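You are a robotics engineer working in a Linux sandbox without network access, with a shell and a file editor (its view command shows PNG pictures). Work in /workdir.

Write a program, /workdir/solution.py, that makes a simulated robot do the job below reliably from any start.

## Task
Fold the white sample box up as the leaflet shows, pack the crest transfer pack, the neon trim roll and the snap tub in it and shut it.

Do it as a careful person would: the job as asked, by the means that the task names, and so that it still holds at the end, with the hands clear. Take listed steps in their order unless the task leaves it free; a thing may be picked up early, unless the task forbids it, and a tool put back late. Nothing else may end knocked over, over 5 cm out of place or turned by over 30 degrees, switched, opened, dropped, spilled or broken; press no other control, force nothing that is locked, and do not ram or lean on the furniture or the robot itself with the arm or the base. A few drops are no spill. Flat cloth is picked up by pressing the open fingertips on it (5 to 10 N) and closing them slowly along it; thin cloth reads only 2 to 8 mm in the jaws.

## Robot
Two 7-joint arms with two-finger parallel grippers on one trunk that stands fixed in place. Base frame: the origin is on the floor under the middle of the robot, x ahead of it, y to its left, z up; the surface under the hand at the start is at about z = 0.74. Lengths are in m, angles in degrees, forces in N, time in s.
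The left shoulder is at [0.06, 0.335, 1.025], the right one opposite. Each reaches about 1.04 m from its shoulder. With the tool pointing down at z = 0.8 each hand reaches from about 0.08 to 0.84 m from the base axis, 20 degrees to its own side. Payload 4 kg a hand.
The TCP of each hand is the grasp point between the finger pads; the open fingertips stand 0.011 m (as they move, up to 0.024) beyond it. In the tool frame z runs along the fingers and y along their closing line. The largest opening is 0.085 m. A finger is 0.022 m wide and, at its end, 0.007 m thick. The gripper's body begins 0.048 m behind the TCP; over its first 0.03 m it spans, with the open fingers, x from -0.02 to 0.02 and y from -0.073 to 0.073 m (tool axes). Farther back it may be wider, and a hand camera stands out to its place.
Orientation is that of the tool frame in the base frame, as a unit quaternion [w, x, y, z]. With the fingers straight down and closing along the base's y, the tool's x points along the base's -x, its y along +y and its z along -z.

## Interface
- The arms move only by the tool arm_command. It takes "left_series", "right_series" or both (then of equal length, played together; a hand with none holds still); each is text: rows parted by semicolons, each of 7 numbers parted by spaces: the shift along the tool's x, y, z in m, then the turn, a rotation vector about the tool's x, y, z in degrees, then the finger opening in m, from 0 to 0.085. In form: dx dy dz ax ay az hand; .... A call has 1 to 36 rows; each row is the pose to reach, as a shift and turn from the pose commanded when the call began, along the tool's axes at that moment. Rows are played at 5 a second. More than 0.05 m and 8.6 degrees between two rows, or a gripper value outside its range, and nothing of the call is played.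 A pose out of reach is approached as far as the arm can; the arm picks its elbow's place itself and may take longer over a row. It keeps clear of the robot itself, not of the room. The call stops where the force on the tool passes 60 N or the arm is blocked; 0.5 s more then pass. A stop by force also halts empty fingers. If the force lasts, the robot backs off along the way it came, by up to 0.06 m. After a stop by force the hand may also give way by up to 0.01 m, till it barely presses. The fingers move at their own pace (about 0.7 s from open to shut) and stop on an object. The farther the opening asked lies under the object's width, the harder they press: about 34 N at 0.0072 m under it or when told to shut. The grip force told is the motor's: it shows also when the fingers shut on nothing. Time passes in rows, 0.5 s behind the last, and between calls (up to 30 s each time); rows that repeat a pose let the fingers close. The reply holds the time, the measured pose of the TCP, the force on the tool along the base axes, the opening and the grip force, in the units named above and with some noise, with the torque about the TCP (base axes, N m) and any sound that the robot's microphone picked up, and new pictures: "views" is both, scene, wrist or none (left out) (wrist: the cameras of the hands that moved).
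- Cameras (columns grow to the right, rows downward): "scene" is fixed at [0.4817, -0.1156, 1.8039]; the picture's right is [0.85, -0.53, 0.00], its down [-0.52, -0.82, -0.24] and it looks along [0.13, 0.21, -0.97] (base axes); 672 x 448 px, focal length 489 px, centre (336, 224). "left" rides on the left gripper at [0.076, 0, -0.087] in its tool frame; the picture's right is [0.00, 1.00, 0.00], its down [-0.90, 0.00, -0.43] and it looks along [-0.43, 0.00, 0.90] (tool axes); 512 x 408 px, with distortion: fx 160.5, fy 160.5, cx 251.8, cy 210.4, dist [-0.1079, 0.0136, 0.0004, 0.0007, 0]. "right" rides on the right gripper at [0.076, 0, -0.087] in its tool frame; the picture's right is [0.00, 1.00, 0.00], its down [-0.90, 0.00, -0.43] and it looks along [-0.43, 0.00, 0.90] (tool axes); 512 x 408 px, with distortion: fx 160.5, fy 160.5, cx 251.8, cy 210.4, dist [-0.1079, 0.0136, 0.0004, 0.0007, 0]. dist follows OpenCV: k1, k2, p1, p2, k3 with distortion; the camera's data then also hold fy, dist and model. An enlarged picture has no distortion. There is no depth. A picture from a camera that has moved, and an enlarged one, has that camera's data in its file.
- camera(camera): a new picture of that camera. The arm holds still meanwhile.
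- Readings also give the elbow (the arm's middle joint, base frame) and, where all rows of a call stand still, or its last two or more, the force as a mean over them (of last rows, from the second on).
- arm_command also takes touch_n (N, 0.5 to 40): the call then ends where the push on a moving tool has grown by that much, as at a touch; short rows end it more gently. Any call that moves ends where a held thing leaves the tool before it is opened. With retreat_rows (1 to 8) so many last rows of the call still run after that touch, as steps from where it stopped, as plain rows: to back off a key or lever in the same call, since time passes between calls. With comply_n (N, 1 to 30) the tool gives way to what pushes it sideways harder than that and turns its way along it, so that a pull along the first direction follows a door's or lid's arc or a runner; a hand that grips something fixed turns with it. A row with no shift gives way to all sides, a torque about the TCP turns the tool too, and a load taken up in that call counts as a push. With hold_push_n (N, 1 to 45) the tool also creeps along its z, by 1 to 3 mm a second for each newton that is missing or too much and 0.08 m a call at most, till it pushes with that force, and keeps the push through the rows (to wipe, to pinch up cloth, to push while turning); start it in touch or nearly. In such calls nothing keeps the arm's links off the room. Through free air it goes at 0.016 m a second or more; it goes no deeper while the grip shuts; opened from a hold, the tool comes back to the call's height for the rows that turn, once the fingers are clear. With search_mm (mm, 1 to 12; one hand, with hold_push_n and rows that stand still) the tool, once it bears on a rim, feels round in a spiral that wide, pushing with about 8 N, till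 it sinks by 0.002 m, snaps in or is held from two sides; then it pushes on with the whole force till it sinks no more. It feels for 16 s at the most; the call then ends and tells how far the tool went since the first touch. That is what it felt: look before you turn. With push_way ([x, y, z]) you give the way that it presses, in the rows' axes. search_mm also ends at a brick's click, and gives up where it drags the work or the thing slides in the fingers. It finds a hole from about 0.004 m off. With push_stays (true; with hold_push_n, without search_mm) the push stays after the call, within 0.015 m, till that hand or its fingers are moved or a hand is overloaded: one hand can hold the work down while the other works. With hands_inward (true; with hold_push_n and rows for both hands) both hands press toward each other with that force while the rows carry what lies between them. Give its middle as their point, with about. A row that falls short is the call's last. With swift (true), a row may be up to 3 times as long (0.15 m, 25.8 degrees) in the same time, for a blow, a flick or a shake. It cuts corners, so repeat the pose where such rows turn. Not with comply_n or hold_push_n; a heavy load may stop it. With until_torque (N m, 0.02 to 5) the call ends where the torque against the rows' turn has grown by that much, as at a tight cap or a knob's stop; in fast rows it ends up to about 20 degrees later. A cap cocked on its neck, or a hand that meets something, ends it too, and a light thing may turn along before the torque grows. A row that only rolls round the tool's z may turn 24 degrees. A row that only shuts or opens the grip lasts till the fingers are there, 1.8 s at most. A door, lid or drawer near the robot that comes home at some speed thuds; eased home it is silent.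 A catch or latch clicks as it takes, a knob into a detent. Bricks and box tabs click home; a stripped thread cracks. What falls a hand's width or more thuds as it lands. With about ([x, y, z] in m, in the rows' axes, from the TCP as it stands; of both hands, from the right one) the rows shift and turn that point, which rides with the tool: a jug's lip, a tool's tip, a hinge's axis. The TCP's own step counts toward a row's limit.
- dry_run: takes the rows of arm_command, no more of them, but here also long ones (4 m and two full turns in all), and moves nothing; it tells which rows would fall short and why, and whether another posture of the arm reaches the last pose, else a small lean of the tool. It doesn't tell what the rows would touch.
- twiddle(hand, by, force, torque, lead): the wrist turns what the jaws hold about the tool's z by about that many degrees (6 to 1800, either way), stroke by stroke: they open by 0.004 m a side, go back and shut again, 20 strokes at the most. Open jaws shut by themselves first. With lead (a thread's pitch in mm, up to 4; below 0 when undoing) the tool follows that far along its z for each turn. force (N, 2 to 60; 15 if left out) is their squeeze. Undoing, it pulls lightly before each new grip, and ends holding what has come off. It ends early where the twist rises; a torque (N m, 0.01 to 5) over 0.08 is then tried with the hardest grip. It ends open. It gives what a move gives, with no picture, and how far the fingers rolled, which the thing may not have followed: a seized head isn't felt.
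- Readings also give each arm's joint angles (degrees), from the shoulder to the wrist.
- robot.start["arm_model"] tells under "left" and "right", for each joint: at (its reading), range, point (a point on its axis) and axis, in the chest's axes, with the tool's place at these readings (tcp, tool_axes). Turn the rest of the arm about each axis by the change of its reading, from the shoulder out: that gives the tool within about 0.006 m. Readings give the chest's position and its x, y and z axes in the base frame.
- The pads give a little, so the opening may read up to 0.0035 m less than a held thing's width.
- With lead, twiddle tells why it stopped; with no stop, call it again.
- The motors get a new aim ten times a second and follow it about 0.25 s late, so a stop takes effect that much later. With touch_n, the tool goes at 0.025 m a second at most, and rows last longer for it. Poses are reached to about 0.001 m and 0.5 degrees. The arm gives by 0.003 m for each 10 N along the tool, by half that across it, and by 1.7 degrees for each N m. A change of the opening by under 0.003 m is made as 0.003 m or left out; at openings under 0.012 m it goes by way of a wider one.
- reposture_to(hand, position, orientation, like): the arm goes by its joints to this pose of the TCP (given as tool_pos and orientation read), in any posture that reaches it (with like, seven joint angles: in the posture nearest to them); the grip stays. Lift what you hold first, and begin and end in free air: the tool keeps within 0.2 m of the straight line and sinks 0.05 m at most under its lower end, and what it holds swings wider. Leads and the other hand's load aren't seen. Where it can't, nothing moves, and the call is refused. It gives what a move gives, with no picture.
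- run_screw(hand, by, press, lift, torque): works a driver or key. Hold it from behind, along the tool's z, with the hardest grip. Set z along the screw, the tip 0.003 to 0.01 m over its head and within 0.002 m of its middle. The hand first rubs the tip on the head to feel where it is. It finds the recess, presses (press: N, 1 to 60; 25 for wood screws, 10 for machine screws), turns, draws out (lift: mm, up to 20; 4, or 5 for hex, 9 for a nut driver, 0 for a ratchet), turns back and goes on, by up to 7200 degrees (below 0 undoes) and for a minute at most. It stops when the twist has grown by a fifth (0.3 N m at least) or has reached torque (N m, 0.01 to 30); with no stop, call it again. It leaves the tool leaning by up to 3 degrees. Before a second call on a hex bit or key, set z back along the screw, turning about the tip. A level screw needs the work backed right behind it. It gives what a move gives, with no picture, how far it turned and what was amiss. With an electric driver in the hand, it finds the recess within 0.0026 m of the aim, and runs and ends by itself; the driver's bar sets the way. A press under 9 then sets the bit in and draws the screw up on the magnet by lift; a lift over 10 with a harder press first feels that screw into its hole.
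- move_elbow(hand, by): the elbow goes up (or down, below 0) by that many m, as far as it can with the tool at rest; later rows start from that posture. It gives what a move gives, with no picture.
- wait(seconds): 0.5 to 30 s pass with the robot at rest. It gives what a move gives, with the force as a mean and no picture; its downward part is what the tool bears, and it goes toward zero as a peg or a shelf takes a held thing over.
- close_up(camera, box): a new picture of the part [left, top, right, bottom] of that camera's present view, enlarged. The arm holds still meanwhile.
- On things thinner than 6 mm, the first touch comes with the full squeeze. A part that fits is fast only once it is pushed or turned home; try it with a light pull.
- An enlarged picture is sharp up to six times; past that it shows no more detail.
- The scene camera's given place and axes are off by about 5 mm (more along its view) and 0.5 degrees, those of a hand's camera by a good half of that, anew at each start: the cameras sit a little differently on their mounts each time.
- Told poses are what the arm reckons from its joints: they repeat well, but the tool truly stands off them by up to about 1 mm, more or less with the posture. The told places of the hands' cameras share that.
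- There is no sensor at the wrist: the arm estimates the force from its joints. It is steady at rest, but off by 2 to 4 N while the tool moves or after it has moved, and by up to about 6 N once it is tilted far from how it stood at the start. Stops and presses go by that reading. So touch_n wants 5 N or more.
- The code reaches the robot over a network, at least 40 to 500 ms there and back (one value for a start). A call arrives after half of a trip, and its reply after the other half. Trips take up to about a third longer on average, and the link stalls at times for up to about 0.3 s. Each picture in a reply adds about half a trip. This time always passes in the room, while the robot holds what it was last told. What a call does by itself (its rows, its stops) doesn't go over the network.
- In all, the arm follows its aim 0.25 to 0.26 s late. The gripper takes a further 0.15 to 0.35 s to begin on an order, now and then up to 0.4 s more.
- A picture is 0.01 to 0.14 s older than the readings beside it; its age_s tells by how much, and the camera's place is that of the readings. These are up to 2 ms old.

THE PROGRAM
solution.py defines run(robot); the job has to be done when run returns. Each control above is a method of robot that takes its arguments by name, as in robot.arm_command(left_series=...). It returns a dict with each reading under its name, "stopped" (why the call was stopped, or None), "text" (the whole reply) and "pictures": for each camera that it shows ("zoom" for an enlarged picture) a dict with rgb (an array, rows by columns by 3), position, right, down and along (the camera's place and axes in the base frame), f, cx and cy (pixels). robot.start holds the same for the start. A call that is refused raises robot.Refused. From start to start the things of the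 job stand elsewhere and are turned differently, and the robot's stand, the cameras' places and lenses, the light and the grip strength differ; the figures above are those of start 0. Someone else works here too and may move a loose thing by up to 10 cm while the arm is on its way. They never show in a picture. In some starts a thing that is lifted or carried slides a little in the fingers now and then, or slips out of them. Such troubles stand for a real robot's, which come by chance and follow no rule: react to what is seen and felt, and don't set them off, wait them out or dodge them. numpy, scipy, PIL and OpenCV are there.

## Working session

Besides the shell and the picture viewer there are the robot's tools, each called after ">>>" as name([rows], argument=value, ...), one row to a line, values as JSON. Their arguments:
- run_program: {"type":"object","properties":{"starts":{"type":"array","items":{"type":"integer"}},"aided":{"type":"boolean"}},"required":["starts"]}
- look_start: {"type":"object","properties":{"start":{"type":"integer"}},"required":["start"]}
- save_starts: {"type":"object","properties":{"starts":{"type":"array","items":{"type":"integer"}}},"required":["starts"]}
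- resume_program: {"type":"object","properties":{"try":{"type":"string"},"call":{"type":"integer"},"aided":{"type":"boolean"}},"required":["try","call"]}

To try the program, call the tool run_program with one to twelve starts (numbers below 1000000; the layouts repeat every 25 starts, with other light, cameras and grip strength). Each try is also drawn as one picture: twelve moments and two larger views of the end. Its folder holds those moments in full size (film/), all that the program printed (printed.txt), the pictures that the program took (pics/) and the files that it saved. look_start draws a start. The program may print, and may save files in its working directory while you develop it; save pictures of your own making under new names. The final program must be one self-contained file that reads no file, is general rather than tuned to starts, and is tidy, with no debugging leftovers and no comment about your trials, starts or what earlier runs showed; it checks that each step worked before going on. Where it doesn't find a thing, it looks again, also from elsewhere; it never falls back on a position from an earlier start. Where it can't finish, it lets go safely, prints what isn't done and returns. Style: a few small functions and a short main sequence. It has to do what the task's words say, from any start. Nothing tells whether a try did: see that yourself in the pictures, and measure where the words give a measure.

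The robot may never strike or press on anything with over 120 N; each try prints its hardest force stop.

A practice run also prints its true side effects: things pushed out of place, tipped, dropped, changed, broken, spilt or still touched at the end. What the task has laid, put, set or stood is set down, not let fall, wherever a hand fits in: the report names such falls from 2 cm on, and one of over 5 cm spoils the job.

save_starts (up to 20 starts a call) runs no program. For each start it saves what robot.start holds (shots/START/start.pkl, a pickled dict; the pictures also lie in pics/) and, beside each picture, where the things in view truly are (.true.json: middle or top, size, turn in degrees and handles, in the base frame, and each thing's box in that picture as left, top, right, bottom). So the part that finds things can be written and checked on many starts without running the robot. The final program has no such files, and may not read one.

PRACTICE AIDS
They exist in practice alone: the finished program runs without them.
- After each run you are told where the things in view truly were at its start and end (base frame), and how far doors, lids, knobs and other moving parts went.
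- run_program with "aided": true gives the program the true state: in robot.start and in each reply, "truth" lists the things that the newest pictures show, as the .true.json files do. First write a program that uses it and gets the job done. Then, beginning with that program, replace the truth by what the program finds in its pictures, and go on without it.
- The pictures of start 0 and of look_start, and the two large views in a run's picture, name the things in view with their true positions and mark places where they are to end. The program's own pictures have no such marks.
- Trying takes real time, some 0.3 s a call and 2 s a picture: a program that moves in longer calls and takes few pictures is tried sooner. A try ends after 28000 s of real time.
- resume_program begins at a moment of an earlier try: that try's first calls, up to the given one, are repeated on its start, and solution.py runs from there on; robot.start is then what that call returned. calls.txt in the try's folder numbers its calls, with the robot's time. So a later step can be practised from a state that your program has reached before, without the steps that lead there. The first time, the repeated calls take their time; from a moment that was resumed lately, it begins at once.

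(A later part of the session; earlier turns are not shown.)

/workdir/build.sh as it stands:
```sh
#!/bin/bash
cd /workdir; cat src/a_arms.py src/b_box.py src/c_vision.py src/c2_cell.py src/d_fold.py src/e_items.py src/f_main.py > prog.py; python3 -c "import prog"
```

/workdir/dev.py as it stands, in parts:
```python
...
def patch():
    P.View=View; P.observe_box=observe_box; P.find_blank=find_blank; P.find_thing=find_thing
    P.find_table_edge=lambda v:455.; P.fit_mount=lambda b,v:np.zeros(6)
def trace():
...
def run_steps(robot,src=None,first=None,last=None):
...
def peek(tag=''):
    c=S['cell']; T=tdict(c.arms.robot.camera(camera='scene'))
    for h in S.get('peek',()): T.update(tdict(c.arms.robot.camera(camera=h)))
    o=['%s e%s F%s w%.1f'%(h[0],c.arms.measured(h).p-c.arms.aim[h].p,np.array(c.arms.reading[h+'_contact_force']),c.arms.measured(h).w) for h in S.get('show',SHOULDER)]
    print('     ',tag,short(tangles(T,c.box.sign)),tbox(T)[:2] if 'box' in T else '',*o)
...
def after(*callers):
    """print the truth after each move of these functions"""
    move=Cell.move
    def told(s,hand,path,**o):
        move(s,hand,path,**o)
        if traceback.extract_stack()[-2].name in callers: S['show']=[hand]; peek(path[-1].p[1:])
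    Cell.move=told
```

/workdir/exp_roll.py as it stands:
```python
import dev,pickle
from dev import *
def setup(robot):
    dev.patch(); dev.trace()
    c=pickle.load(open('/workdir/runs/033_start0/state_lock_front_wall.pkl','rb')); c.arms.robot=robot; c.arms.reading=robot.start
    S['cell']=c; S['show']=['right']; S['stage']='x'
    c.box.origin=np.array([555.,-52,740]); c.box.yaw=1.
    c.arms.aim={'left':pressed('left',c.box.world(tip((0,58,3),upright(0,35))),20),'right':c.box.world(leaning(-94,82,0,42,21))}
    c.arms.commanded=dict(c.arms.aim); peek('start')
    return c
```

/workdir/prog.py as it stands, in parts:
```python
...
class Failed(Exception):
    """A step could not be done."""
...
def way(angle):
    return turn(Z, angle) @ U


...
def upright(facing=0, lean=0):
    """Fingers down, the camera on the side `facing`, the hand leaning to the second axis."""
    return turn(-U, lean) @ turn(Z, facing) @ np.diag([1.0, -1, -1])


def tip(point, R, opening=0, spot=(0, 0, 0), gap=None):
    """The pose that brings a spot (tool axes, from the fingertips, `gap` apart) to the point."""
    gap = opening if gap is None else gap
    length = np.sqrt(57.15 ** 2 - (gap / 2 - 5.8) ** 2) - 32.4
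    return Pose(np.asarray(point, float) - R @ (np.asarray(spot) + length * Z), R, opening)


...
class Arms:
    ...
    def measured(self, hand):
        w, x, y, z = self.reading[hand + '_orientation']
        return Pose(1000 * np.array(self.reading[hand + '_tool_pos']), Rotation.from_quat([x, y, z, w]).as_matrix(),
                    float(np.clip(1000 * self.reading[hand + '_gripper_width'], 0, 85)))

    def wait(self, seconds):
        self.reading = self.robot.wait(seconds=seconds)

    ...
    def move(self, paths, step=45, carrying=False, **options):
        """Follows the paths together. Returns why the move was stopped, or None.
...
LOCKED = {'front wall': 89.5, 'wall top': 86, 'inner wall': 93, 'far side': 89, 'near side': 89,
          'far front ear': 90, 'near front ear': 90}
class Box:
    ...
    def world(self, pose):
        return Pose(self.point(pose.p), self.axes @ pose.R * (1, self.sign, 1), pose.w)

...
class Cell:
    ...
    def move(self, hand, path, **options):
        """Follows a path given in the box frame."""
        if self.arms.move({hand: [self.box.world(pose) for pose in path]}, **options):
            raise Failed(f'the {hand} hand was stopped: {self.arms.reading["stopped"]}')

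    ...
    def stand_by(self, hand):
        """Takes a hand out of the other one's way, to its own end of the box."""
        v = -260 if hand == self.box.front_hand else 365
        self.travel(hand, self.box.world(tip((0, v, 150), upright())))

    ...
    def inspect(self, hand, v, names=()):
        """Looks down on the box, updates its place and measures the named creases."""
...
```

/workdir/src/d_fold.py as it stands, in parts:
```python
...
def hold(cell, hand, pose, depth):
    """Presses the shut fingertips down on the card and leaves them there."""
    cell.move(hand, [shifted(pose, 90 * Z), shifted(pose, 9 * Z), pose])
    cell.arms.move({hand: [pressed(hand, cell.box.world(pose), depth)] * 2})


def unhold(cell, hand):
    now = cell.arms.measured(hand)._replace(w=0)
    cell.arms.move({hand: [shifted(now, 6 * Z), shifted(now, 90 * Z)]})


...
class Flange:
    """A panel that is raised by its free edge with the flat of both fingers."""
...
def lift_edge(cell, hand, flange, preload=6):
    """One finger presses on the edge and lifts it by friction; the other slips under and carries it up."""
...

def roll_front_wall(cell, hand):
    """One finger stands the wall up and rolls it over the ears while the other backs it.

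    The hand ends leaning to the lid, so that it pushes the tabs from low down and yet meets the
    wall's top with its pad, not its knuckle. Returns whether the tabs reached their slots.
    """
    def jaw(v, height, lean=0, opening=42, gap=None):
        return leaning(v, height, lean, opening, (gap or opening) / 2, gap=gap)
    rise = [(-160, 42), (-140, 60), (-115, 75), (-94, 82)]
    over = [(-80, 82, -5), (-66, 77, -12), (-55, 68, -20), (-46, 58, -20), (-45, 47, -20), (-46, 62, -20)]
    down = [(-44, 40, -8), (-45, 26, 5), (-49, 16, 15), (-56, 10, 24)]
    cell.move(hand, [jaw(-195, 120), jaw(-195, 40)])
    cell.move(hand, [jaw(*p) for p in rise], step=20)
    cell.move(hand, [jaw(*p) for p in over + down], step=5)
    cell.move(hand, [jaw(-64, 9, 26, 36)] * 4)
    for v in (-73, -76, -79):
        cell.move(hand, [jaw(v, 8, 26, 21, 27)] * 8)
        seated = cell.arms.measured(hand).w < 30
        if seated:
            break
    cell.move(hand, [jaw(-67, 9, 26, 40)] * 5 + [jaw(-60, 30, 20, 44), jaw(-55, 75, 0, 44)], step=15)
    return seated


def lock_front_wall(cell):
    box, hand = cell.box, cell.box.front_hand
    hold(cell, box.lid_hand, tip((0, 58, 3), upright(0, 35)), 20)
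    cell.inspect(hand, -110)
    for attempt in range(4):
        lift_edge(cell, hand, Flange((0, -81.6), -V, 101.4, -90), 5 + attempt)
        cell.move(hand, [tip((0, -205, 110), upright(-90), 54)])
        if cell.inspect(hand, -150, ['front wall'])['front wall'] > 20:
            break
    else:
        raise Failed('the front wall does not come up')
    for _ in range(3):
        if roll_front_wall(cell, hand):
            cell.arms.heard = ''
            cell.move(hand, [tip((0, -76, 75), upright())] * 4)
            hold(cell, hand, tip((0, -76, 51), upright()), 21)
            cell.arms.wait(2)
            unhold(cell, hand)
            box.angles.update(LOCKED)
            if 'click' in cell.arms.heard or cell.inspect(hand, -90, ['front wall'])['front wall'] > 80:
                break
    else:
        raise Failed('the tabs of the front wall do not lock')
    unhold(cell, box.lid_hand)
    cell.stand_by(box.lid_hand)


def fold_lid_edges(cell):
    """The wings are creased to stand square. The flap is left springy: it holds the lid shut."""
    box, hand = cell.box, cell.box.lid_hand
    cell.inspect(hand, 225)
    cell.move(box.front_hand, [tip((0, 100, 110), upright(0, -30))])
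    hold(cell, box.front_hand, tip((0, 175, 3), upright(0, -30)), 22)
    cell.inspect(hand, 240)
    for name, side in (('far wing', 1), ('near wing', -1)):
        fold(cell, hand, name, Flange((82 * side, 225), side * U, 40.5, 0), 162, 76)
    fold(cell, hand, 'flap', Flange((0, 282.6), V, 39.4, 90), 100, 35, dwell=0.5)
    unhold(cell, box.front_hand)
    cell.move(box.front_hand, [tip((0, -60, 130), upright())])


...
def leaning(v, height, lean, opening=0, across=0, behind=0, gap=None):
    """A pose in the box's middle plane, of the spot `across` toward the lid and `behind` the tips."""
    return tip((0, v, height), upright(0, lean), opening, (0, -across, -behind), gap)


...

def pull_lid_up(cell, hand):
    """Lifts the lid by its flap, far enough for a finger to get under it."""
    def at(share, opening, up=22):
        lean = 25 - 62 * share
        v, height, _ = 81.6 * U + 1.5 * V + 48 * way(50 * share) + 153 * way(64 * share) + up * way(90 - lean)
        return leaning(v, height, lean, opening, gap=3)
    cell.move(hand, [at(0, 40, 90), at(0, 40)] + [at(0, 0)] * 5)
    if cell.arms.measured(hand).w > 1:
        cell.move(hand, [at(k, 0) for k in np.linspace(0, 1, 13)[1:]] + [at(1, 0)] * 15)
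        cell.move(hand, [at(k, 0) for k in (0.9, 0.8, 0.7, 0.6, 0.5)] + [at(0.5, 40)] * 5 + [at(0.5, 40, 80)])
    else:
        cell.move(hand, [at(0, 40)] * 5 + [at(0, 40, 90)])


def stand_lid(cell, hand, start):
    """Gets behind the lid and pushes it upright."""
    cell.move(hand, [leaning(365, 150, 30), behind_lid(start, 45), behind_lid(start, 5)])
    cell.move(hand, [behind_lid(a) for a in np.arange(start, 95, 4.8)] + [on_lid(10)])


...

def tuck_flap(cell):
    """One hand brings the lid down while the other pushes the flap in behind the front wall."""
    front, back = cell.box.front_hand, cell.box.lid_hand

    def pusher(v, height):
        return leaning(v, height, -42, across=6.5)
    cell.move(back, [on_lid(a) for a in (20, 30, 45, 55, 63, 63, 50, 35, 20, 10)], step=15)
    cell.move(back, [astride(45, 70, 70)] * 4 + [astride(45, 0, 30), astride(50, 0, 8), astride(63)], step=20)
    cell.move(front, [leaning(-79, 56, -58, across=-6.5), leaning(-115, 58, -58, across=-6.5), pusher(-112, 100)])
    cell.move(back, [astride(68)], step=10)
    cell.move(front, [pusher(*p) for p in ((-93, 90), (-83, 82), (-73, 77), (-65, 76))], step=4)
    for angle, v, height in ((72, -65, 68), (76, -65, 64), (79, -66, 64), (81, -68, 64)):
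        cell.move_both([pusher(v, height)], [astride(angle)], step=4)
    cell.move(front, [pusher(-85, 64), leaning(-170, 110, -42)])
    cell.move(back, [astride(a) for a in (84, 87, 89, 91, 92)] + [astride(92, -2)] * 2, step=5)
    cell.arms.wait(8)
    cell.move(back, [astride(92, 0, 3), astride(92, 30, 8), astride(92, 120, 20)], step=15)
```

>>> resume_program(try="runs/033_start0", call=137, aided=true)

```text
start 0: the program ran to its end; ended at 369 s after 25 calls; force stops 0; side effects: sample box is still touched; sample box front is still touched; sample box inner is still touched; picture: runs/036_start0/film.png
truly, at the start (base frame, m): white sample box middle [0.612, -0.028, 0.741], turned -17.0 degrees; crest transfer pack middle [0.583, 0.423, 0.751], turned 141.0 degrees; white sample box inside top [0.613, -0.026, 0.743], turned -17.0 degrees; neon trim roll middle [0.572, -0.278, 0.752], turned 64.0 degrees; snap tub middle [0.714, -0.339, 0.755], turned -26.0 degrees; white sample box left back ear middle [0.537, 0.105, 0.741], turned to 0.0 degrees (shut 90.0, open 0.0); white sample box left lid wing middle [0.576, 0.202, 0.741], turned to 0.0 degrees (shut 90.0, open 0.0); white sample box back wall middle [0.643, 0.074, 0.741], turned to -0.0 degrees (shut 90.0, open 0.0); white sample box lid middle [0.671, 0.17, 0.741], turned to 0.0 degrees (shut 90.0, open 0.0); white sample box left side middle [0.506, 0.004, 0.741], turned to 0.0 degrees (shut 90.0, open 0.0); white sample box inner wall middle [0.566, -0.181, 0.741], turned to 0.0 degrees (shut 90.0, open 0.0); white sample box wall top middle [0.574, -0.155, 0.741], turned to -0.0 degrees (shut 90.0, open 0.0); white sample box front wall middle [0.582, -0.129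, 0.741], turned to -0.0 degrees (shut 90.0, open 0.0); white sample box left front ear middle [0.475, -0.099, 0.741], turned to -0.0 degrees (shut 90.0, open 0.0); white sample box lid flap middle [0.699, 0.262, 0.741], turned to 0.0 degrees (shut 90.0, open 0.0); white sample box right lid wing middle [0.769, 0.144, 0.741], turned to 0.0 degrees (shut 90.0, open 0.0)
truly, at the end (base frame, m): white sample box middle [0.555, -0.052, 0.741], turned 1.0 degrees; crest transfer pack middle [0.583, 0.423, 0.751], turned 141.0 degrees; white sample box inside top [0.555, -0.05, 0.743], turned 1.0 degrees; neon trim roll middle [0.566, -0.321, 0.752], turned 64.0 degrees; snap tub middle [0.714, -0.339, 0.755], turned -26.0 degrees; white sample box inner wall middle [0.556, -0.127, 0.768], turned to 107.5 degrees (shut 90.0, open 0.0); white sample box front wall middle [0.556, -0.133, 0.766], turned to 89.8 degrees (shut 90.0, open 0.0); white sample box wall top middle [0.556, -0.13, 0.791], turned to 72.7 degrees (shut 90.0, open 0.0); white sample box back wall middle [0.553, 0.054, 0.741], turned to 0.0 degrees (shut 90.0, open 0.0); white sample box right front ear middle [0.614, -0.129, 0.766], turned to 89.6 degrees (shut 90.0, open 0.0); white sample box left front ear middle [0.498, -0.131, 0.766], turned to 89.6 degrees (shut 90.0, open 0.0); white sample box right back ear middle [0.614, 0.028, 0.766], turned to 89.4 degrees (shut 90.0, open 0.0); white sample box left back ear middle [0.494, 0.026, 0.766], turned to 90.0 degrees (shut 90.0, open 0.0); white sample box right side middle [0.642, -0.05, 0.766], turned to 88.4 degrees (shut 90.0, open 0.0); white sample box left side middle [0.468, -0.053, 0.766], turned to 88.8 degrees (shut 90.0, open 0.0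); white sample box lid middle [0.552, 0.155, 0.742], turned to -0.0 degrees (shut 90.0, open 0.0)
truly, parts that move: white sample box left back ear turns from 90 (shut) to 0 (open) degrees: 0 at the start, 0 to 90 on the way, 90 at the end; white sample box left lid wing turns from 90 (shut) to 0 (open) degrees: 0 at the start, 0 to 0 on the way, 0 at the end; white sample box back wall turns from 90 (shut) to 0 (open) degrees: -0 at the start, -0 to -0 on the way, 0 at the end; white sample box lid turns from 90 (shut) to 0 (open) degrees: 0 at the start, 0 to 0 on the way, -0 at the end; white sample box left side turns from 90 (shut) to 0 (open) degrees: 0 at the start, 0 to 90.3 on the way, 88.8 at the end; white sample box inner wall turns from 90 (shut) to 0 (open) degrees: 0 at the start, 0 to 108.6 on the way, 107.5 at the end; white sample box wall top turns from 90 (shut) to 0 (open) degrees: -0 at the start, -0 to 97.8 on the way, 72.7 at the end; white sample box front wall turns from 90 (shut) to 0 (open) degrees: -0 at the start, -0 to 90.6 on the way, 89.8 at the end
      start fw=82 wt=16 iw=5 fs=81 ffe=90 fbe=89 ns=86 nfe=93 nbe=90 (array([555., -52., 741.]), 1.0) r e[ 0.6 -0.2 -0.1] F[-0.6 -1.4  1.4] w41.6
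      [-71.1  77.2] fw=91 wt=58 iw=5 fs=86 ffe=94 fbe=89 ns=87 nfe=94 nbe=90 (array([555., -51., 741.]), 1.0) r e[ 0.6 -0.6 -0.3] F[ 3.4 -1.3  0.9] w50.4
0.1 50
      [-69.5  46.9] fw=90 wt=92 iw=11 fs=90 ffe=94 fbe=89 ns=90 nfe=94 nbe=90 (array([555., -51., 741.]), 1.0) r e[ 0.9 -0.4 -0. ] F[ 2.4 -0.1  3.2] w53.6
0.8 52.03029891970421
      [-72.5  37. ] fw=90 wt=98 iw=32 fs=90 ffe=92 fbe=89 ns=90 nfe=92 nbe=90 (array([555., -51., 741.]), 1.0) r e[ 0.8 -0.4  1. ] F[1.3 0.2 5.2] w41.6
1.3 41.293152285363476
      [-71.4  33.2] fw=90 wt=98 iw=49 fs=90 ffe=90 fbe=89 ns=90 nfe=91 nbe=90 (array([555., -52., 741.]), 1.0) r e[0.7 0.3 0. ] F[0.3 0.8 3.4] w33.1
0.9 32.2219114087256
      [-68.9  31.3] fw=90 wt=98 iw=57 fs=90 ffe=90 fbe=89 ns=90 nfe=90 nbe=90 (array([555., -52., 741.]), 1.0) r e[ 1.2 -0.   0.6] F[0.8 2.4 2.9] w28.3
1.4 28.380203767950718
      [-74.5  30.7] fw=90 wt=72 iw=108 fs=88 ffe=90 fbe=89 ns=89 nfe=90 nbe=90 (array([555., -52., 741.]), 1.0) r e[ 1.1 -3.6  1.9] F[-0.8 -1.9  6.3] w9.2
33.6 0
      [-78.2  32.2] fw=90 wt=72 iw=109 fs=88 ffe=90 fbe=89 ns=89 nfe=90 nbe=90 (array([555., -52., 741.]), 1.0) r e[ 1.  -0.4  0.3] F[2.5 2.4 3.4] w10.0
33.4 0
      [-78.9  32.6] fw=90 wt=73 iw=108 fs=88 ffe=90 fbe=89 ns=89 nfe=90 nbe=90 (array([555., -52., 741.]), 1.0) r e[ 1.   0.3 -0.1] F[1.4 3.2 2.9] w9.6
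33.6 0
```

```bash
cd /workdir && python3 - <<'EOF'
import re
s=open('src/d_fold.py').read()
a=s.index('def roll_front_wall'); b=s.index('def lock_front_wall')
new='''def jaw(v, height, lean=0, opening=50, gap=None):
    """A pose of the open hand, given by the tip of the finger that is nearer the lid."""
    return leaning(v, height, lean, opening, (gap or opening) / 2, gap=gap)


def on_inner_wall(angle):
    """One fingertip on the inner wall, rolled over by that angle, the other backing the front wall.

    The tip rides round with the card: dragged toward its fellow, it would curl.
    """
    radius, lean = (np.interp(angle, (90, 120, 132, 149, 156), at) for at in ((39, 39, 39, 43, 46), (-28, -25, -22, -10, 0)))
    v, height, _ = (-74.8, 48.6, 0) + radius * way(90 - angle) + 1.5 * way(180 - angle)
    return jaw(v, height, lean, (v + 83.1) / np.cos(np.radians(lean)))


def roll_front_wall(cell, hand):
    """Stands the front wall up, rolls it over the ears and squeezes its tabs into their slots."""
    over = [(-80, 82, -5), (-66, 77, -12), (-54, 68, -20), (-44, 58, -25), (-42, 47, -28), (-41, 62, -28),
            (-39, 70, -28), (-36.5, 58, -28)]
    cell.move(hand, [jaw(*p) for p in over], step=5)
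    cell.move(hand, [on_inner_wall(a) for a in np.linspace(90, 156, 12)] + [on_inner_wall(156)] * 2, step=2)
    for v, height, lean, gap in ((-66, 6, 0, 17), (-70, 8, -4, 13), (-73, 10, -2, 10)):
        cell.move(hand, [jaw(v, height, lean, 0, gap)] * 8)
        seated = cell.arms.measured(hand).w < 12
        if seated:
            break
        cell.arms.wait(6)
    cell.move(hand, [jaw(-66, 7, 0, 24)] * 5 + [jaw(-66, 70, 0, 24)], step=15)
    return seated


'''
s=s[:a]+new+s[b:]
s=s.replace('''    for _ in range(3):
        if roll_front_wall(cell, hand):''','''    cell.move(hand, [jaw(-195, 120), jaw(-195, 40)])
    cell.move(hand, [jaw(*p) for p in ((-160, 42), (-140, 60), (-115, 75), (-94, 82))], step=20)
    for _ in range(3):
        if roll_front_wall(cell, hand):''')
open('src/d_fold.py','w').write(s)
EOF
./build.sh
cat > solution.py <<'EOF'
import sys; sys.path.insert(0,'/workdir')
from exp_roll import *
import cv2
def run(robot):
    c=setup(robot); h='right'; n=[0]
    c.box.origin[1]+=2.5
    def go(path,**k):
        c.move(h,path,**k); peek(path[-1].p[1:]); print(c.arms.reading['right_grip_force'],path[-1].w)
    over = [(-80, 82, -5), (-66, 77, -12), (-54, 68, -20), (-44, 58, -25), (-42, 47, -28), (-41, 62, -28),
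            (-39, 70, -28), (-36.5, 58, -28)]
    go([jaw(*p) for p in over], step=5)
    go([on_inner_wall(a) for a in np.linspace(90, 156, 12)] + [on_inner_wall(156)] * 2, step=2)
    for w in (22,19,16,13,10,7,4):
        go([jaw(-83+max(w+3,10),6,0,w,max(w+3,10))]*5)
EOF
```

```text
(no output)
```

>>> resume_program(try="runs/033_start0", call=137, aided=true)

```text
start 0: the program ran to its end; ended at 369 s after 19 calls; force stops 0; side effects: sample box is still touched; sample box front is still touched; sample box inner is still touched; picture: runs/037_start0/film.png
truly, at the start (base frame, m): white sample box middle [0.612, -0.028, 0.741], turned -17.0 degrees; crest transfer pack middle [0.583, 0.423, 0.751], turned 141.0 degrees; white sample box inside top [0.613, -0.026, 0.743], turned -17.0 degrees; neon trim roll middle [0.572, -0.278, 0.752], turned 64.0 degrees; snap tub middle [0.714, -0.339, 0.755], turned -26.0 degrees; white sample box left back ear middle [0.537, 0.105, 0.741], turned to 0.0 degrees (shut 90.0, open 0.0); white sample box left lid wing middle [0.576, 0.202, 0.741], turned to 0.0 degrees (shut 90.0, open 0.0); white sample box back wall middle [0.643, 0.074, 0.741], turned to -0.0 degrees (shut 90.0, open 0.0); white sample box lid middle [0.671, 0.17, 0.741], turned to 0.0 degrees (shut 90.0, open 0.0); white sample box left side middle [0.506, 0.004, 0.741], turned to 0.0 degrees (shut 90.0, open 0.0); white sample box inner wall middle [0.566, -0.181, 0.741], turned to 0.0 degrees (shut 90.0, open 0.0); white sample box wall top middle [0.574, -0.155, 0.741], turned to -0.0 degrees (shut 90.0, open 0.0); white sample box front wall middle [0.582, -0.129, 0.741], turned to -0.0 degrees (shut 90.0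, open 0.0); white sample box left front ear middle [0.475, -0.099, 0.741], turned to -0.0 degrees (shut 90.0, open 0.0); white sample box lid flap middle [0.699, 0.262, 0.741], turned to 0.0 degrees (shut 90.0, open 0.0); white sample box right lid wing middle [0.769, 0.144, 0.741], turned to 0.0 degrees (shut 90.0, open 0.0)
truly, at the end (base frame, m): white sample box middle [0.555, -0.051, 0.741], turned 1.0 degrees; crest transfer pack middle [0.583, 0.423, 0.751], turned 141.0 degrees; white sample box inside top [0.555, -0.05, 0.743], turned 1.0 degrees; neon trim roll middle [0.566, -0.321, 0.752], turned 64.0 degrees; snap tub middle [0.714, -0.339, 0.755], turned -26.0 degrees; white sample box inner wall middle [0.556, -0.126, 0.768], turned to 108.0 degrees (shut 90.0, open 0.0); white sample box front wall middle [0.556, -0.133, 0.766], turned to 90.2 degrees (shut 90.0, open 0.0); white sample box wall top middle [0.556, -0.129, 0.791], turned to 72.2 degrees (shut 90.0, open 0.0); white sample box back wall middle [0.553, 0.055, 0.741], turned to 0.0 degrees (shut 90.0, open 0.0); white sample box right front ear middle [0.614, -0.129, 0.766], turned to 89.8 degrees (shut 90.0, open 0.0); white sample box right back ear middle [0.614, 0.028, 0.766], turned to 89.4 degrees (shut 90.0, open 0.0); white sample box left front ear middle [0.498, -0.13, 0.766], turned to 89.8 degrees (shut 90.0, open 0.0); white sample box left back ear middle [0.493, 0.026, 0.766], turned to 90.0 degrees (shut 90.0, open 0.0); white sample box right side middle [0.642, -0.05, 0.766], turned to 88.4 degrees (shut 90.0, open 0.0); white sample box left side middle [0.468, -0.053, 0.766], turned to 88.4 degrees (shut 90.0, open 0.0); white sample box lid middle [0.552, 0.155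, 0.742], turned to -0.0 degrees (shut 90.0, open 0.0)
truly, parts that move: white sample box left back ear turns from 90 (shut) to 0 (open) degrees: 0 at the start, 0 to 90 on the way, 90 at the end; white sample box left lid wing turns from 90 (shut) to 0 (open) degrees: 0 at the start, 0 to 0 on the way, 0 at the end; white sample box back wall turns from 90 (shut) to 0 (open) degrees: -0 at the start, -0 to -0 on the way, 0 at the end; white sample box lid turns from 90 (shut) to 0 (open) degrees: 0 at the start, 0 to 0 on the way, -0 at the end; white sample box left side turns from 90 (shut) to 0 (open) degrees: 0 at the start, 0 to 90.5 on the way, 88.4 at the end; white sample box inner wall turns from 90 (shut) to 0 (open) degrees: 0 at the start, 0 to 108.4 on the way, 108 at the end; white sample box wall top turns from 90 (shut) to 0 (open) degrees: -0 at the start, -0 to 97.8 on the way, 72.2 at the end; white sample box front wall turns from 90 (shut) to 0 (open) degrees: -0 at the start, -0 to 90.7 on the way, 90.2 at the end
      start fw=82 wt=16 iw=5 fs=81 ffe=90 fbe=89 ns=86 nfe=93 nbe=90 (array([555., -52., 741.]), 1.0) r e[ 0.6 -0.2 -0.1] F[-0.6 -1.4  1.4] w41.6
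      [-68.6  65.2] fw=91 wt=69 iw=8 fs=87 ffe=95 fbe=89 ns=87 nfe=94 nbe=90 (array([555., -51., 741.]), 1.0) r e[ 1.7 -2.8  2.1] F[ 2.  -5.5  5. ] w50.8
2.1 50
      [-68.9  31.3] fw=91 wt=98 iw=57 fs=90 ffe=92 fbe=89 ns=90 nfe=92 nbe=90 (array([555., -51., 741.]), 1.0) r e[ 1.8 -2.1  2.2] F[ 0.2 -4.2  5.7] w27.6
3.7 28.380203767950718
      [-70.5  30.4] fw=90 wt=96 iw=62 fs=90 ffe=90 fbe=89 ns=90 nfe=91 nbe=90 (array([555., -51., 741.]), 1.0) r e[ 1.9 -1.8  2.8] F[ 0.3 -4.3  6.9] w25.2
11.0 22
      [-72.   30.5] fw=89 wt=91 iw=70 fs=89 ffe=90 fbe=89 ns=89 nfe=90 nbe=90 (array([555., -51., 741.]), 1.0) r e[ 1.7 -1.7  2.8] F[ 1.1 -3.8  8.3] w23.1
12.8 19
      [-73.5  30.6] fw=89 wt=82 iw=83 fs=89 ffe=90 fbe=89 ns=89 nfe=90 nbe=90 (array([555., -51., 741.]), 1.0) r e[ 1.8 -1.4  2.9] F[ 1.4 -2.6  6.6] w20.4
17.9 16
      [-75.   30.7] fw=90 wt=74 iw=96 fs=88 ffe=90 fbe=89 ns=88 nfe=90 nbe=90 (array([555., -51., 741.]), 1.0) r e[ 1.7 -1.6  2.8] F[ 2.2 -3.5  8.2] w17.2
16.9 13
      [-76.5  30.7] fw=90 wt=70 iw=108 fs=88 ffe=90 fbe=89 ns=88 nfe=90 nbe=90 (array([555., -51., 741.]), 1.0) r e[ 1.9 -2.7  2.7] F[ 1.6 -5.1  7.4] w11.2
5.5 10
      [-78.   30.7] fw=90 wt=72 iw=108 fs=88 ffe=90 fbe=89 ns=88 nfe=90 nbe=90 (array([555., -51., 741.]), 1.0) r e[ 1.7 -2.1  2.4] F[ 3.2 -2.9  6.6] w9.2
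10.2 7
      [-78.   30.7] fw=90 wt=72 iw=108 fs=88 ffe=90 fbe=89 ns=88 nfe=90 nbe=90 (array([555., -51., 741.]), 1.0) r e[ 1.7 -2.1  2.3] F[ 2.  -3.4  6.6] w9.2
19.1 4
```

```bash
cd /workdir
cat > solution.py <<'EOF'
import sys; sys.path.insert(0,'/workdir')
from exp_roll import *
def run(robot):
    c=setup(robot); h='right'
    c.box.origin[1]-=2.5
    after('roll_front_wall')
    print(roll_front_wall(c,h))
EOF
```

```text
(no output)
```

>>> resume_program(try="runs/033_start0", call=137, aided=true)

```text
start 0: the program ran to its end; ended at 356 s after 9 calls; force stops 0; side effects: sample box is still touched; picture: runs/038_start0/film.png
truly, at the start (base frame, m): white sample box middle [0.612, -0.028, 0.741], turned -17.0 degrees; crest transfer pack middle [0.583, 0.423, 0.751], turned 141.0 degrees; white sample box inside top [0.613, -0.026, 0.743], turned -17.0 degrees; neon trim roll middle [0.572, -0.278, 0.752], turned 64.0 degrees; snap tub middle [0.714, -0.339, 0.755], turned -26.0 degrees; white sample box left back ear middle [0.537, 0.105, 0.741], turned to 0.0 degrees (shut 90.0, open 0.0); white sample box left lid wing middle [0.576, 0.202, 0.741], turned to 0.0 degrees (shut 90.0, open 0.0); white sample box back wall middle [0.643, 0.074, 0.741], turned to -0.0 degrees (shut 90.0, open 0.0); white sample box lid middle [0.671, 0.17, 0.741], turned to 0.0 degrees (shut 90.0, open 0.0); white sample box left side middle [0.506, 0.004, 0.741], turned to 0.0 degrees (shut 90.0, open 0.0); white sample box inner wall middle [0.566, -0.181, 0.741], turned to 0.0 degrees (shut 90.0, open 0.0); white sample box wall top middle [0.574, -0.155, 0.741], turned to -0.0 degrees (shut 90.0, open 0.0); white sample box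 front wall middle [0.582, -0.129, 0.741], turned to -0.0 degrees (shut 90.0, open 0.0); white sample box left front ear middle [0.475, -0.099, 0.741], turned to -0.0 degrees (shut 90.0, open 0.0); white sample box lid flap middle [0.699, 0.262, 0.741], turned to 0.0 degrees (shut 90.0, open 0.0); white sample box right lid wing middle [0.769, 0.144, 0.741], turned to 0.0 degrees (shut 90.0, open 0.0)
truly, at the end (base frame, m): white sample box middle [0.555, -0.052, 0.741], turned 1.0 degrees; crest transfer pack middle [0.583, 0.423, 0.751], turned 141.0 degrees; white sample box inside top [0.555, -0.05, 0.743], turned 1.0 degrees; neon trim roll middle [0.566, -0.321, 0.752], turned 64.0 degrees; snap tub middle [0.714, -0.339, 0.755], turned -26.0 degrees; white sample box back wall middle [0.553, 0.054, 0.741], turned to 0.0 degrees (shut 90.0, open 0.0); white sample box wall top middle [0.556, -0.13, 0.79], turned to 76.8 degrees (shut 90.0, open 0.0); white sample box right back ear middle [0.614, 0.028, 0.766], turned to 89.4 degrees (shut 90.0, open 0.0); white sample box left back ear middle [0.494, 0.026, 0.766], turned to 90.0 degrees (shut 90.0, open 0.0); white sample box inner wall middle [0.556, -0.126, 0.767], turned to 102.1 degrees (shut 90.0, open 0.0); white sample box front wall middle [0.556, -0.133, 0.766], turned to 89.6 degrees (shut 90.0, open 0.0); white sample box right front ear middle [0.614, -0.129, 0.766], turned to 89.6 degrees (shut 90.0, open 0.0); white sample box left front ear middle [0.498, -0.131, 0.766], turned to 89.6 degrees (shut 90.0, open 0.0); white sample box right side middle [0.642, -0.05, 0.766], turned to 88.6 degrees (shut 90.0, open 0.0); white sample box left side middle [0.468, -0.053, 0.766], turned to 88.9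 degrees (shut 90.0, open 0.0); white sample box lid middle [0.552, 0.155, 0.742], turned to -0.0 degrees (shut 90.0, open 0.0)
truly, parts that move: white sample box left back ear turns from 90 (shut) to 0 (open) degrees: 0 at the start, 0 to 90 on the way, 90 at the end; white sample box left lid wing turns from 90 (shut) to 0 (open) degrees: 0 at the start, 0 to 0 on the way, 0 at the end; white sample box back wall turns from 90 (shut) to 0 (open) degrees: -0 at the start, -0 to -0 on the way, 0 at the end; white sample box lid turns from 90 (shut) to 0 (open) degrees: 0 at the start, 0 to 0 on the way, -0 at the end; white sample box left side turns from 90 (shut) to 0 (open) degrees: 0 at the start, 0 to 90.6 on the way, 88.9 at the end; white sample box inner wall turns from 90 (shut) to 0 (open) degrees: 0 at the start, 0 to 108.5 on the way, 102.1 at the end; white sample box wall top turns from 90 (shut) to 0 (open) degrees: -0 at the start, -0 to 97.8 on the way, 76.8 at the end; white sample box front wall turns from 90 (shut) to 0 (open) degrees: -0 at the start, -0 to 90.7 on the way, 89.6 at the end
      start fw=82 wt=16 iw=5 fs=81 ffe=90 fbe=89 ns=86 nfe=93 nbe=90 (array([555., -52., 741.]), 1.0) r e[ 0.6 -0.2 -0.1] F[-0.6 -1.4  1.4] w41.6
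      [-68.6  65.2] fw=91 wt=70 iw=9 fs=87 ffe=94 fbe=89 ns=87 nfe=94 nbe=90 (array([555., -51., 741.]), 1.0) r e[ 1.4 -1.2 -0.1] F[ 2.2 -2.3  3.3] w50.4
      [-68.9  31.3] fw=90 wt=98 iw=57 fs=91 ffe=92 fbe=89 ns=91 nfe=92 nbe=90 (array([555., -51., 741.]), 1.0) r e[0.3 1.8 0.2] F[-0.2  2.1  3.4] w28.9
      [-74.5  30.7] fw=90 wt=72 iw=108 fs=88 ffe=90 fbe=89 ns=89 nfe=90 nbe=90 (array([555., -52., 741.]), 1.0) r e[ 0.4 -1.   2.2] F[-2.3 -0.4  6. ] w9.2
      [-78.   94.4] fw=90 wt=77 iw=102 fs=89 ffe=90 fbe=89 ns=89 nfe=90 nbe=90 (array([555., -52., 741.]), 1.0) r e[ 0.7 -1.  -0.8] F[1.4 0.7 0.2] w24.1
True
```

```bash
cd /workdir && python3 - <<'EOF'
s=open('src/d_fold.py').read()
a=s.index('def roll_front_wall'); b=s.index('def fold_lid_edges')
new='''def stand_front_wall(cell, hand):
    """A fingertip pushes the raised strip upright and on over the ears, then takes a new footing on it."""
    over = [(-80, 82, -5), (-66, 77, -12), (-54, 68, -20), (-44, 58, -25), (-42, 47, -28), (-41, 62, -28)]
    cell.move(hand, [jaw(-195, 120), jaw(-195, 40)])
    cell.move(hand, [jaw(*p) for p in ((-160, 42), (-140, 60), (-115, 75), (-94, 82))], step=20)
    cell.move(hand, [jaw(*p) for p in over], step=5)


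def restand_front_wall(cell, hand):
    """The outer finger stands up a wall that has been rolled over once and has sprung back."""
    cell.move(hand, [jaw(-90, 130, -35, 75), jaw(-90, 82, -35, 75)])
    cell.move(hand, [jaw(-45, 80, -35, 75), jaw(-22, 76, -35, 75), jaw(-31, 73, -32, 62)], step=6)


def roll_front_wall(cell, hand):
    """Rolls the inner wall down and squeezes until its tabs reach their slots. Returns whether they did."""
    cell.move(hand, [jaw(-39, 70, -28), jaw(-36.5, 58, -28)], step=5)
    cell.move(hand, [on_inner_wall(a) for a in np.linspace(90, 156, 12)] + [on_inner_wall(156)] * 2, step=2)
    for v, height, lean, gap in ((-66, 6, 0, 17), (-70, 8, -4, 13), (-73, 10, -2, 10)):
        cell.move(hand, [jaw(v, height, lean, 0, gap)] * 8)
        seated = cell.arms.measured(hand).w < 12
        if seated:
            break
        cell.arms.wait(6)
    cell.move(hand, [jaw(-66, 7, 0, 24)] * 5 + [jaw(-66, 85, 0, 24)], step=15)
    return seated


def press_tabs_home(cell, hand):
    cell.arms.heard = ''
    cell.move(hand, [tip((0, -77, 85), upright())] * 4)
    hold(cell, hand, tip((0, -77, 51), upright()), 21)
    cell.arms.wait(2)
    unhold(cell, hand)
    return 'click' in cell.arms.heard


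def lock_front_wall(cell):
    box, hand = cell.box, cell.box.front_hand
    hold(cell, box.lid_hand, tip((0, 58, 3), upright(0, 35)), 20)
    cell.inspect(hand, -110)
    for attempt in range(4):
        lift_edge(cell, hand, Flange((0, -81.6), -V, 101.4, -90), 5 + attempt)
        cell.move(hand, [tip((0, -205, 110), upright(-90), 54)])
        if cell.inspect(hand, -150, ['front wall'])['front wall'] > 20:
            break
    else:
        raise Failed('the front wall does not come up')
    for stand in (stand_front_wall, restand_front_wall, restand_front_wall):
        stand(cell, hand)
        if roll_front_wall(cell, hand) and press_tabs_home(cell, hand):
            break
        box.angles.update({'front wall': 55, 'wall top': 55, 'inner wall': 40})
        cell.inspect(hand, -110, ['front wall', 'inner wall'])
    else:
        raise Failed('the tabs of the front wall do not lock')
    box.angles.update(LOCKED)
    unhold(cell, box.lid_hand)
    cell.stand_by(box.lid_hand)


'''
s=s[:a]+new+s[b:]
open('src/d_fold.py','w').write(s)
EOF
./build.sh; tail -3 runs/034_start0/calls.txt | cut -c1-150
cat > solution.py <<'EOF'
import sys; sys.path.insert(0,'/workdir')
from exp_roll import *
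def run(robot):
    c=setup(robot); h='right'
    c.arms.aim[h]=c.arms.commanded[h]=c.box.world(jaw(-65,70,0,26))
    after('roll_front_wall','restand_front_wall')
    restand_front_wall(c,h)
    print(roll_front_wall(c,h), press_tabs_home(c,h)); peek()
EOF
```

```text
151 358.6 s camera
152 361.3 s arm_command
153 361.8 s camera
```

>>> resume_program(try="runs/034_start0", call=153, aided=true)

```text
start 0: the program ran to its end; ended at 398 s after 19 calls; force stops 0; side effects: sample box is still touched; picture: runs/039_start0/film.png
truly, at the start (base frame, m): white sample box middle [0.612, -0.028, 0.741], turned -17.0 degrees; crest transfer pack middle [0.583, 0.423, 0.751], turned 141.0 degrees; white sample box inside top [0.613, -0.026, 0.743], turned -17.0 degrees; neon trim roll middle [0.572, -0.278, 0.752], turned 64.0 degrees; snap tub middle [0.714, -0.339, 0.755], turned -26.0 degrees; white sample box left back ear middle [0.537, 0.105, 0.741], turned to 0.0 degrees (shut 90.0, open 0.0); white sample box left lid wing middle [0.576, 0.202, 0.741], turned to 0.0 degrees (shut 90.0, open 0.0); white sample box back wall middle [0.643, 0.074, 0.741], turned to -0.0 degrees (shut 90.0, open 0.0); white sample box lid middle [0.671, 0.17, 0.741], turned to 0.0 degrees (shut 90.0, open 0.0); white sample box left side middle [0.506, 0.004, 0.741], turned to 0.0 degrees (shut 90.0, open 0.0); white sample box inner wall middle [0.566, -0.181, 0.741], turned to 0.0 degrees (shut 90.0, open 0.0); white sample box wall top middle [0.574, -0.155, 0.741], turned to -0.0 degrees (shut 90.0, open 0.0); white sample box front wall middle [0.582, -0.129, 0.741], turned to -0.0 degrees (shut 90.0, open 0.0); white sample box left front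 ear middle [0.475, -0.099, 0.741], turned to -0.0 degrees (shut 90.0, open 0.0); white sample box lid flap middle [0.699, 0.262, 0.741], turned to 0.0 degrees (shut 90.0, open 0.0); white sample box right lid wing middle [0.769, 0.144, 0.741], turned to 0.0 degrees (shut 90.0, open 0.0)
truly, at the end (base frame, m): white sample box middle [0.555, -0.052, 0.741], turned 1.0 degrees; crest transfer pack middle [0.583, 0.423, 0.751], turned 141.0 degrees; white sample box inside top [0.555, -0.05, 0.743], turned 1.0 degrees; neon trim roll middle [0.566, -0.321, 0.752], turned 64.0 degrees; snap tub middle [0.714, -0.339, 0.755], turned -26.0 degrees; white sample box back wall middle [0.553, 0.054, 0.742], turned to 0.0 degrees (shut 90.0, open 0.0); white sample box right back ear middle [0.613, 0.028, 0.766], turned to 89.4 degrees (shut 90.0, open 0.0); white sample box left back ear middle [0.494, 0.026, 0.766], turned to 89.9 degrees (shut 90.0, open 0.0); white sample box right side middle [0.641, -0.05, 0.766], turned to 89.3 degrees (shut 90.0, open 0.0); white sample box left side middle [0.468, -0.053, 0.766], turned to 89.3 degrees (shut 90.0, open 0.0); white sample box wall top middle [0.556, -0.13, 0.79], turned to 90.5 degrees (shut 90.0, open 0.0); white sample box lid middle [0.551, 0.154, 0.742], turned to -0.0 degrees (shut 90.0, open 0.0); white sample box inner wall middle [0.556, -0.126, 0.766], turned to 88.6 degrees (shut 90.0, open 0.0); white sample box front wall middle [0.556, -0.134, 0.766], turned to 89.4 degrees (shut 90.0, open 0.0); white sample box right front ear middle [0.613, -0.129, 0.766], turned to 89.6 degrees (shut 90.0, open 0.0); white sample box left front ear middle [0.498, -0.131, 0.766], turned to 89.6 degrees (shut 90.0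, open 0.0)
truly, parts that move: white sample box left back ear turns from 90 (shut) to 0 (open) degrees: 0 at the start, 0 to 90 on the way, 89.9 at the end; white sample box left lid wing turns from 90 (shut) to 0 (open) degrees: 0 at the start, 0 to 0 on the way, 0 at the end; white sample box back wall turns from 90 (shut) to 0 (open) degrees: -0 at the start, -0 to 0.1 on the way, 0 at the end; white sample box lid turns from 90 (shut) to 0 (open) degrees: 0 at the start, -0.1 to 0 on the way, -0 at the end; white sample box left side turns from 90 (shut) to 0 (open) degrees: 0 at the start, 0 to 90.6 on the way, 89.3 at the end; white sample box inner wall turns from 90 (shut) to 0 (open) degrees: 0 at the start, 0 to 108.2 on the way, 88.6 at the end; white sample box wall top turns from 90 (shut) to 0 (open) degrees: -0 at the start, -0 to 98.3 on the way, 90.5 at the end; white sample box front wall turns from 90 (shut) to 0 (open) degrees: -0 at the start, -0 to 90.7 on the way, 89.4 at the end
      start fw=52 wt=57 iw=38 fs=85 ffe=89 fbe=89 ns=88 nfe=89 nbe=90 (array([555., -52., 741.]), 1.0) r e[  0.5  36.7 -11.2] F[ 1.6 -0.8 -0.1] w26.0
      [-129.4   72.9] fw=52 wt=57 iw=38 fs=85 ffe=89 fbe=89 ns=88 nfe=89 nbe=90 (array([555., -52., 741.]), 1.0) r e[ 1.1 -0.2 -1.4] F[ 1.7 -0.9  0.2] w75.1
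      [-67.3  72.6] fw=85 wt=57 iw=38 fs=85 ffe=90 fbe=89 ns=88 nfe=89 nbe=90 (array([555., -52., 741.]), 1.0) r e[ 0.8 -1.1 -1.3] F[ 0.8 -2.2 -3.1] w62.8
      [-68.6  65.2] fw=88 wt=56 iw=38 fs=85 ffe=92 fbe=89 ns=88 nfe=90 nbe=90 (array([555., -52., 741.]), 1.0) r e[ 1.3 -1.9 -0.3] F[ 2.1 -3.6  2.3] w50.1
      [-68.9  31.3] fw=88 wt=92 iw=63 fs=89 ffe=90 fbe=89 ns=89 nfe=90 nbe=90 (array([555., -52., 741.]), 1.0) r e[ 1.3 -0.4  0.2] F[2.1 0.6 1.3] w28.9
      [-74.5  30.7] fw=90 wt=72 iw=108 fs=88 ffe=90 fbe=89 ns=89 nfe=90 nbe=90 (array([555., -52., 741.]), 1.0) r e[ 0.9 -3.7  0.2] F[ 0.8 -3.1  3.4] w9.2
      [-78.  109.4] fw=90 wt=78 iw=101 fs=89 ffe=90 fbe=89 ns=89 nfe=90 nbe=90 (array([555., -52., 741.]), 1.0) r e[ 0.7 -0.4 -0.6] F[ 0.8 -0.4 -0.2] w24.1
   t=391.4 ['hold']  ['heard: click, click']
True True
       fw=89 wt=90 iw=89 fs=89 ffe=90 fbe=89 ns=89 nfe=90 nbe=90 (array([555., -52., 741.]), 1.0) r e[ 0.  -0.5 -1.5] F[ 1.5  0.  -0.3] w0.0
```

```bash
cd /workdir
cat > solution.py <<'EOF'
import sys; sys.path.insert(0,'/workdir')
from dev import *
def run(robot):
    patch(); trace(); after('tuck_flap','stand_lid','pull_lid_up')
    run_steps(robot,'029','lock_front_wall')
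EOF
```

```text
(no output)
```

>>> resume_program(try="runs/029_start0", call=120, aided=true)

```text
start 0: the program ran to its end; ended at 703 s after 164 calls; force stops 0; side effects: none; picture: runs/040_start0/film.png
truly, at the start (base frame, m): white sample box middle [0.612, -0.028, 0.741], turned -17.0 degrees; crest transfer pack middle [0.583, 0.423, 0.751], turned 141.0 degrees; white sample box inside top [0.613, -0.026, 0.743], turned -17.0 degrees; neon trim roll middle [0.572, -0.278, 0.752], turned 64.0 degrees; snap tub middle [0.714, -0.339, 0.755], turned -26.0 degrees; white sample box left back ear middle [0.537, 0.105, 0.741], turned to 0.0 degrees (shut 90.0, open 0.0); white sample box left lid wing middle [0.576, 0.202, 0.741], turned to 0.0 degrees (shut 90.0, open 0.0); white sample box back wall middle [0.643, 0.074, 0.741], turned to -0.0 degrees (shut 90.0, open 0.0); white sample box lid middle [0.671, 0.17, 0.741], turned to 0.0 degrees (shut 90.0, open 0.0); white sample box left side middle [0.506, 0.004, 0.741], turned to 0.0 degrees (shut 90.0, open 0.0); white sample box inner wall middle [0.566, -0.181, 0.741], turned to 0.0 degrees (shut 90.0, open 0.0); white sample box wall top middle [0.574, -0.155, 0.741], turned to -0.0 degrees (shut 90.0, open 0.0); white sample box front wall middle [0.582, -0.129, 0.741], turned to -0.0 degrees (shut 90.0, open 0.0); white sample box left front ear middle [0.475, -0.099, 0.741], turned to -0.0 degrees (shut 90.0, open 0.0); white sample box lid flap middle [0.699, 0.262, 0.741], turned to 0.0 degrees (shut 90.0, open 0.0); white sample box right lid wing middle [0.769, 0.144, 0.741], turned to 0.0 degrees (shut 90.0, open 0.0)
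truly, at the end (base frame, m): white sample box middle [0.553, -0.056, 0.741], turned 1.0 degrees; crest transfer pack middle [0.514, -0.058, 0.754], turned 2.0 degrees; white sample box inside top [0.553, -0.054, 0.743], turned 1.0 degrees; white sample box wall top middle [0.555, -0.135, 0.789], turned to 93.3 degrees (shut 90.0, open 0.0); white sample box front wall middle [0.555, -0.138, 0.766], turned to 89.4 degrees (shut 90.0, open 0.0); white sample box inner wall middle [0.555, -0.131, 0.765], turned to 85.8 degrees (shut 90.0, open 0.0); white sample box lid flap middle [0.555, -0.126, 0.763], turned to 84.8 degrees (shut 90.0, open 0.0); white sample box lid middle [0.553, -0.049, 0.786], turned to 94.9 degrees (shut 90.0, open 0.0); white sample box left side middle [0.467, -0.058, 0.766], turned to 89.7 degrees (shut 90.0, open 0.0); white sample box right side middle [0.64, -0.055, 0.766], turned to 89.6 degrees (shut 90.0, open 0.0); white sample box left lid wing middle [0.472, -0.053, 0.768], turned to 92.4 degrees (shut 90.0, open 0.0); white sample box right lid wing middle [0.635, -0.05, 0.768], turned to 91.5 degrees (shut 90.0, open 0.0); white sample box back wall middle [0.552, 0.026, 0.766], turned to 87.5 degrees (shut 90.0, open 0.0); white sample box right back ear middle [0.611, 0.023, 0.766], turned to 89.4 degrees (shut 90.0, open 0.0); white sample box left back ear middle [0.492, 0.021, 0.766], turned to 89.4 degrees (shut 90.0, open 0.0)
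truly, parts that move: white sample box left back ear turns from 90 (shut) to 0 (open) degrees: 0 at the start, 0 to 90.1 on the way, 89.4 at the end; white sample box left lid wing turns from 90 (shut) to 0 (open) degrees: 0 at the start, -0.2 to 156.5 on the way, 92.4 at the end; white sample box back wall turns from 90 (shut) to 0 (open) degrees: -0 at the start, -0 to 90.5 on the way, 87.5 at the end; white sample box lid turns from 90 (shut) to 0 (open) degrees: 0 at the start, 0 to 94.9 on the way, 94.9 at the end; white sample box left side turns from 90 (shut) to 0 (open) degrees: 0 at the start, 0 to 90.4 on the way, 89.7 at the end; white sample box inner wall turns from 90 (shut) to 0 (open) degrees: 0 at the start, 0 to 109.4 on the way, 85.8 at the end; white sample box wall top turns from 90 (shut) to 0 (open) degrees: -0 at the start, -0 to 97.4 on the way, 93.3 at the end; white sample box front wall turns from 90 (shut) to 0 (open) degrees: -0 at the start, -0 to 90.8 on the way, 89.4 at the end
 ['back wall', 'lid'] [553. -53.] 1.0 fw=89 wt=93 iw=86 bw=38 lid=4 flap=53 fs=90 fbe=89 ns=90 nbe=90 nwg=93
== pack_all t=525.8
   thing crest transfer pack [583. 423. 751.] 141.0 0
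   thing crest transfer pack [514. -55. 754.] 1.0 0
   thing neon trim roll [ 566. -321.  752.] 64.0 0
   thing neon trim roll [589. -77. 755.] -27.0 0
   thing snap tub [ 714. -339.  755.] -26.0 0
   thing snap tub [590. -18. 758.] -114.0 0
== shut_lid t=621.1
   seen t=624 ['back wall', 'lid'] [553. -53.] 1.0 fw=89 wt=93 iw=86 bw=38 lid=4 flap=53 fs=90 fbe=89 ns=90 nbe=90 nwg=93
      [261.3 112.6] fw=89 wt=93 iw=86 bw=38 lid=4 flap=53 fs=90 fwg=92 ns=90 nbe=90 nwg=93 (array([553., -53., 741.]), 1.0) l e[ 0.3  0.4 -0. ] F[-1.8 -0.5  0.2] w0.0
      [ 75.8 193.6] fw=89 wt=93 iw=86 bw=89 lid=11 flap=53 fs=90 fbe=90 fwg=92 ns=90 nwg=93 (array([553., -53., 742.]), 1.0) l e[ 0.1 -0.  -0.7] F[-0.8  0.2  1.4] w0.0
      [ 75.8 193.6] fw=89 wt=93 iw=86 bw=69 lid=38 flap=53 fs=90 fwg=92 ns=90 nbe=90 nwg=93 (array([553., -53., 741.]), 1.0) l e[ 0.1 -1.  -0.5] F[-1.2  0.1  0.8] w0.0
      [53.8 72.9] fw=89 wt=93 iw=86 bw=90 lid=62 flap=52 fs=90 fbe=90 fwg=92 nbe=90 nwg=93 (array([553., -53., 741.]), 1.0) l e[ 0.5 -0.6 -0.9] F[-1.6  0.6  1.8] w85.0
      [-133.2  113.8] fw=89 wt=93 iw=86 bw=90 lid=62 flap=52 fbe=90 fwg=92 ns=90 nbe=90 nwg=93 (array([553., -53., 741.]), 1.0) r e[ 0.6 -1.2 -0.4] F[ 3.9 -1.5  0.5] w0.0
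      [51.2 70.4] fw=89 wt=93 iw=86 bw=90 lid=67 flap=52 fs=90 fbe=90 fwg=92 nbe=90 nwg=93 (array([553., -55., 741.]), 1.0) l e[ 0.6 -0.6 -1.2] F[-1.9  0.4  1.4] w85.0
      [-86.2  89.8] fw=89 wt=93 iw=86 bw=86 lid=72 flap=98 fs=90 fbe=90 fwg=92 nbe=90 nwg=93 (array([553., -55., 741.]), 1.0) r e[-0.  -1.2 -0.7] F[ 2.3 -4.4  0.4] w0.0
   t=666.3 ['tuck_flap'] stopped in row 3 (left hand): the held thing left the tool; the comman 
      [-186.4  128.2] wt=93 iw=86 bw=86 lid=84 flap=92 fs=90 fbe=89 fwg=92 ns=90 nbe=89 nwg=93 (array([553., -56., 741.]), 1.0) r e[-0.8  0.5 -0.5] F[ 0.5 -1.1 -0.9] w0.0
      [41.9 53.4] wt=93 iw=86 bw=88 lid=95 flap=85 fs=90 fbe=89 fwg=92 ns=90 nbe=89 nwg=92 (array([553., -56., 741.]), 1.0) l e[-0.4  0.2  0.2] F[-1.  -0.2  1.7] w85.0
      [ 61.9 175.4] fw=89 wt=93 iw=86 bw=88 lid=95 flap=85 fbe=89 fwg=92 ns=90 nbe=89 nwg=92 (array([553., -56., 741.]), 1.0) l e[-0.1 -0.1  0.3] F[-0.1 -0.8 -0.1] w85.0
   seen t=697 ['lid'] [553. -56.] 1.0 fw=89 wt=93 iw=86 bw=88 lid=95 flap=85 fs=90 fbe=89 fwg=92 ns=90 nbe=89 nwg=92
== withdraw t=697.4
DONE t=703
```

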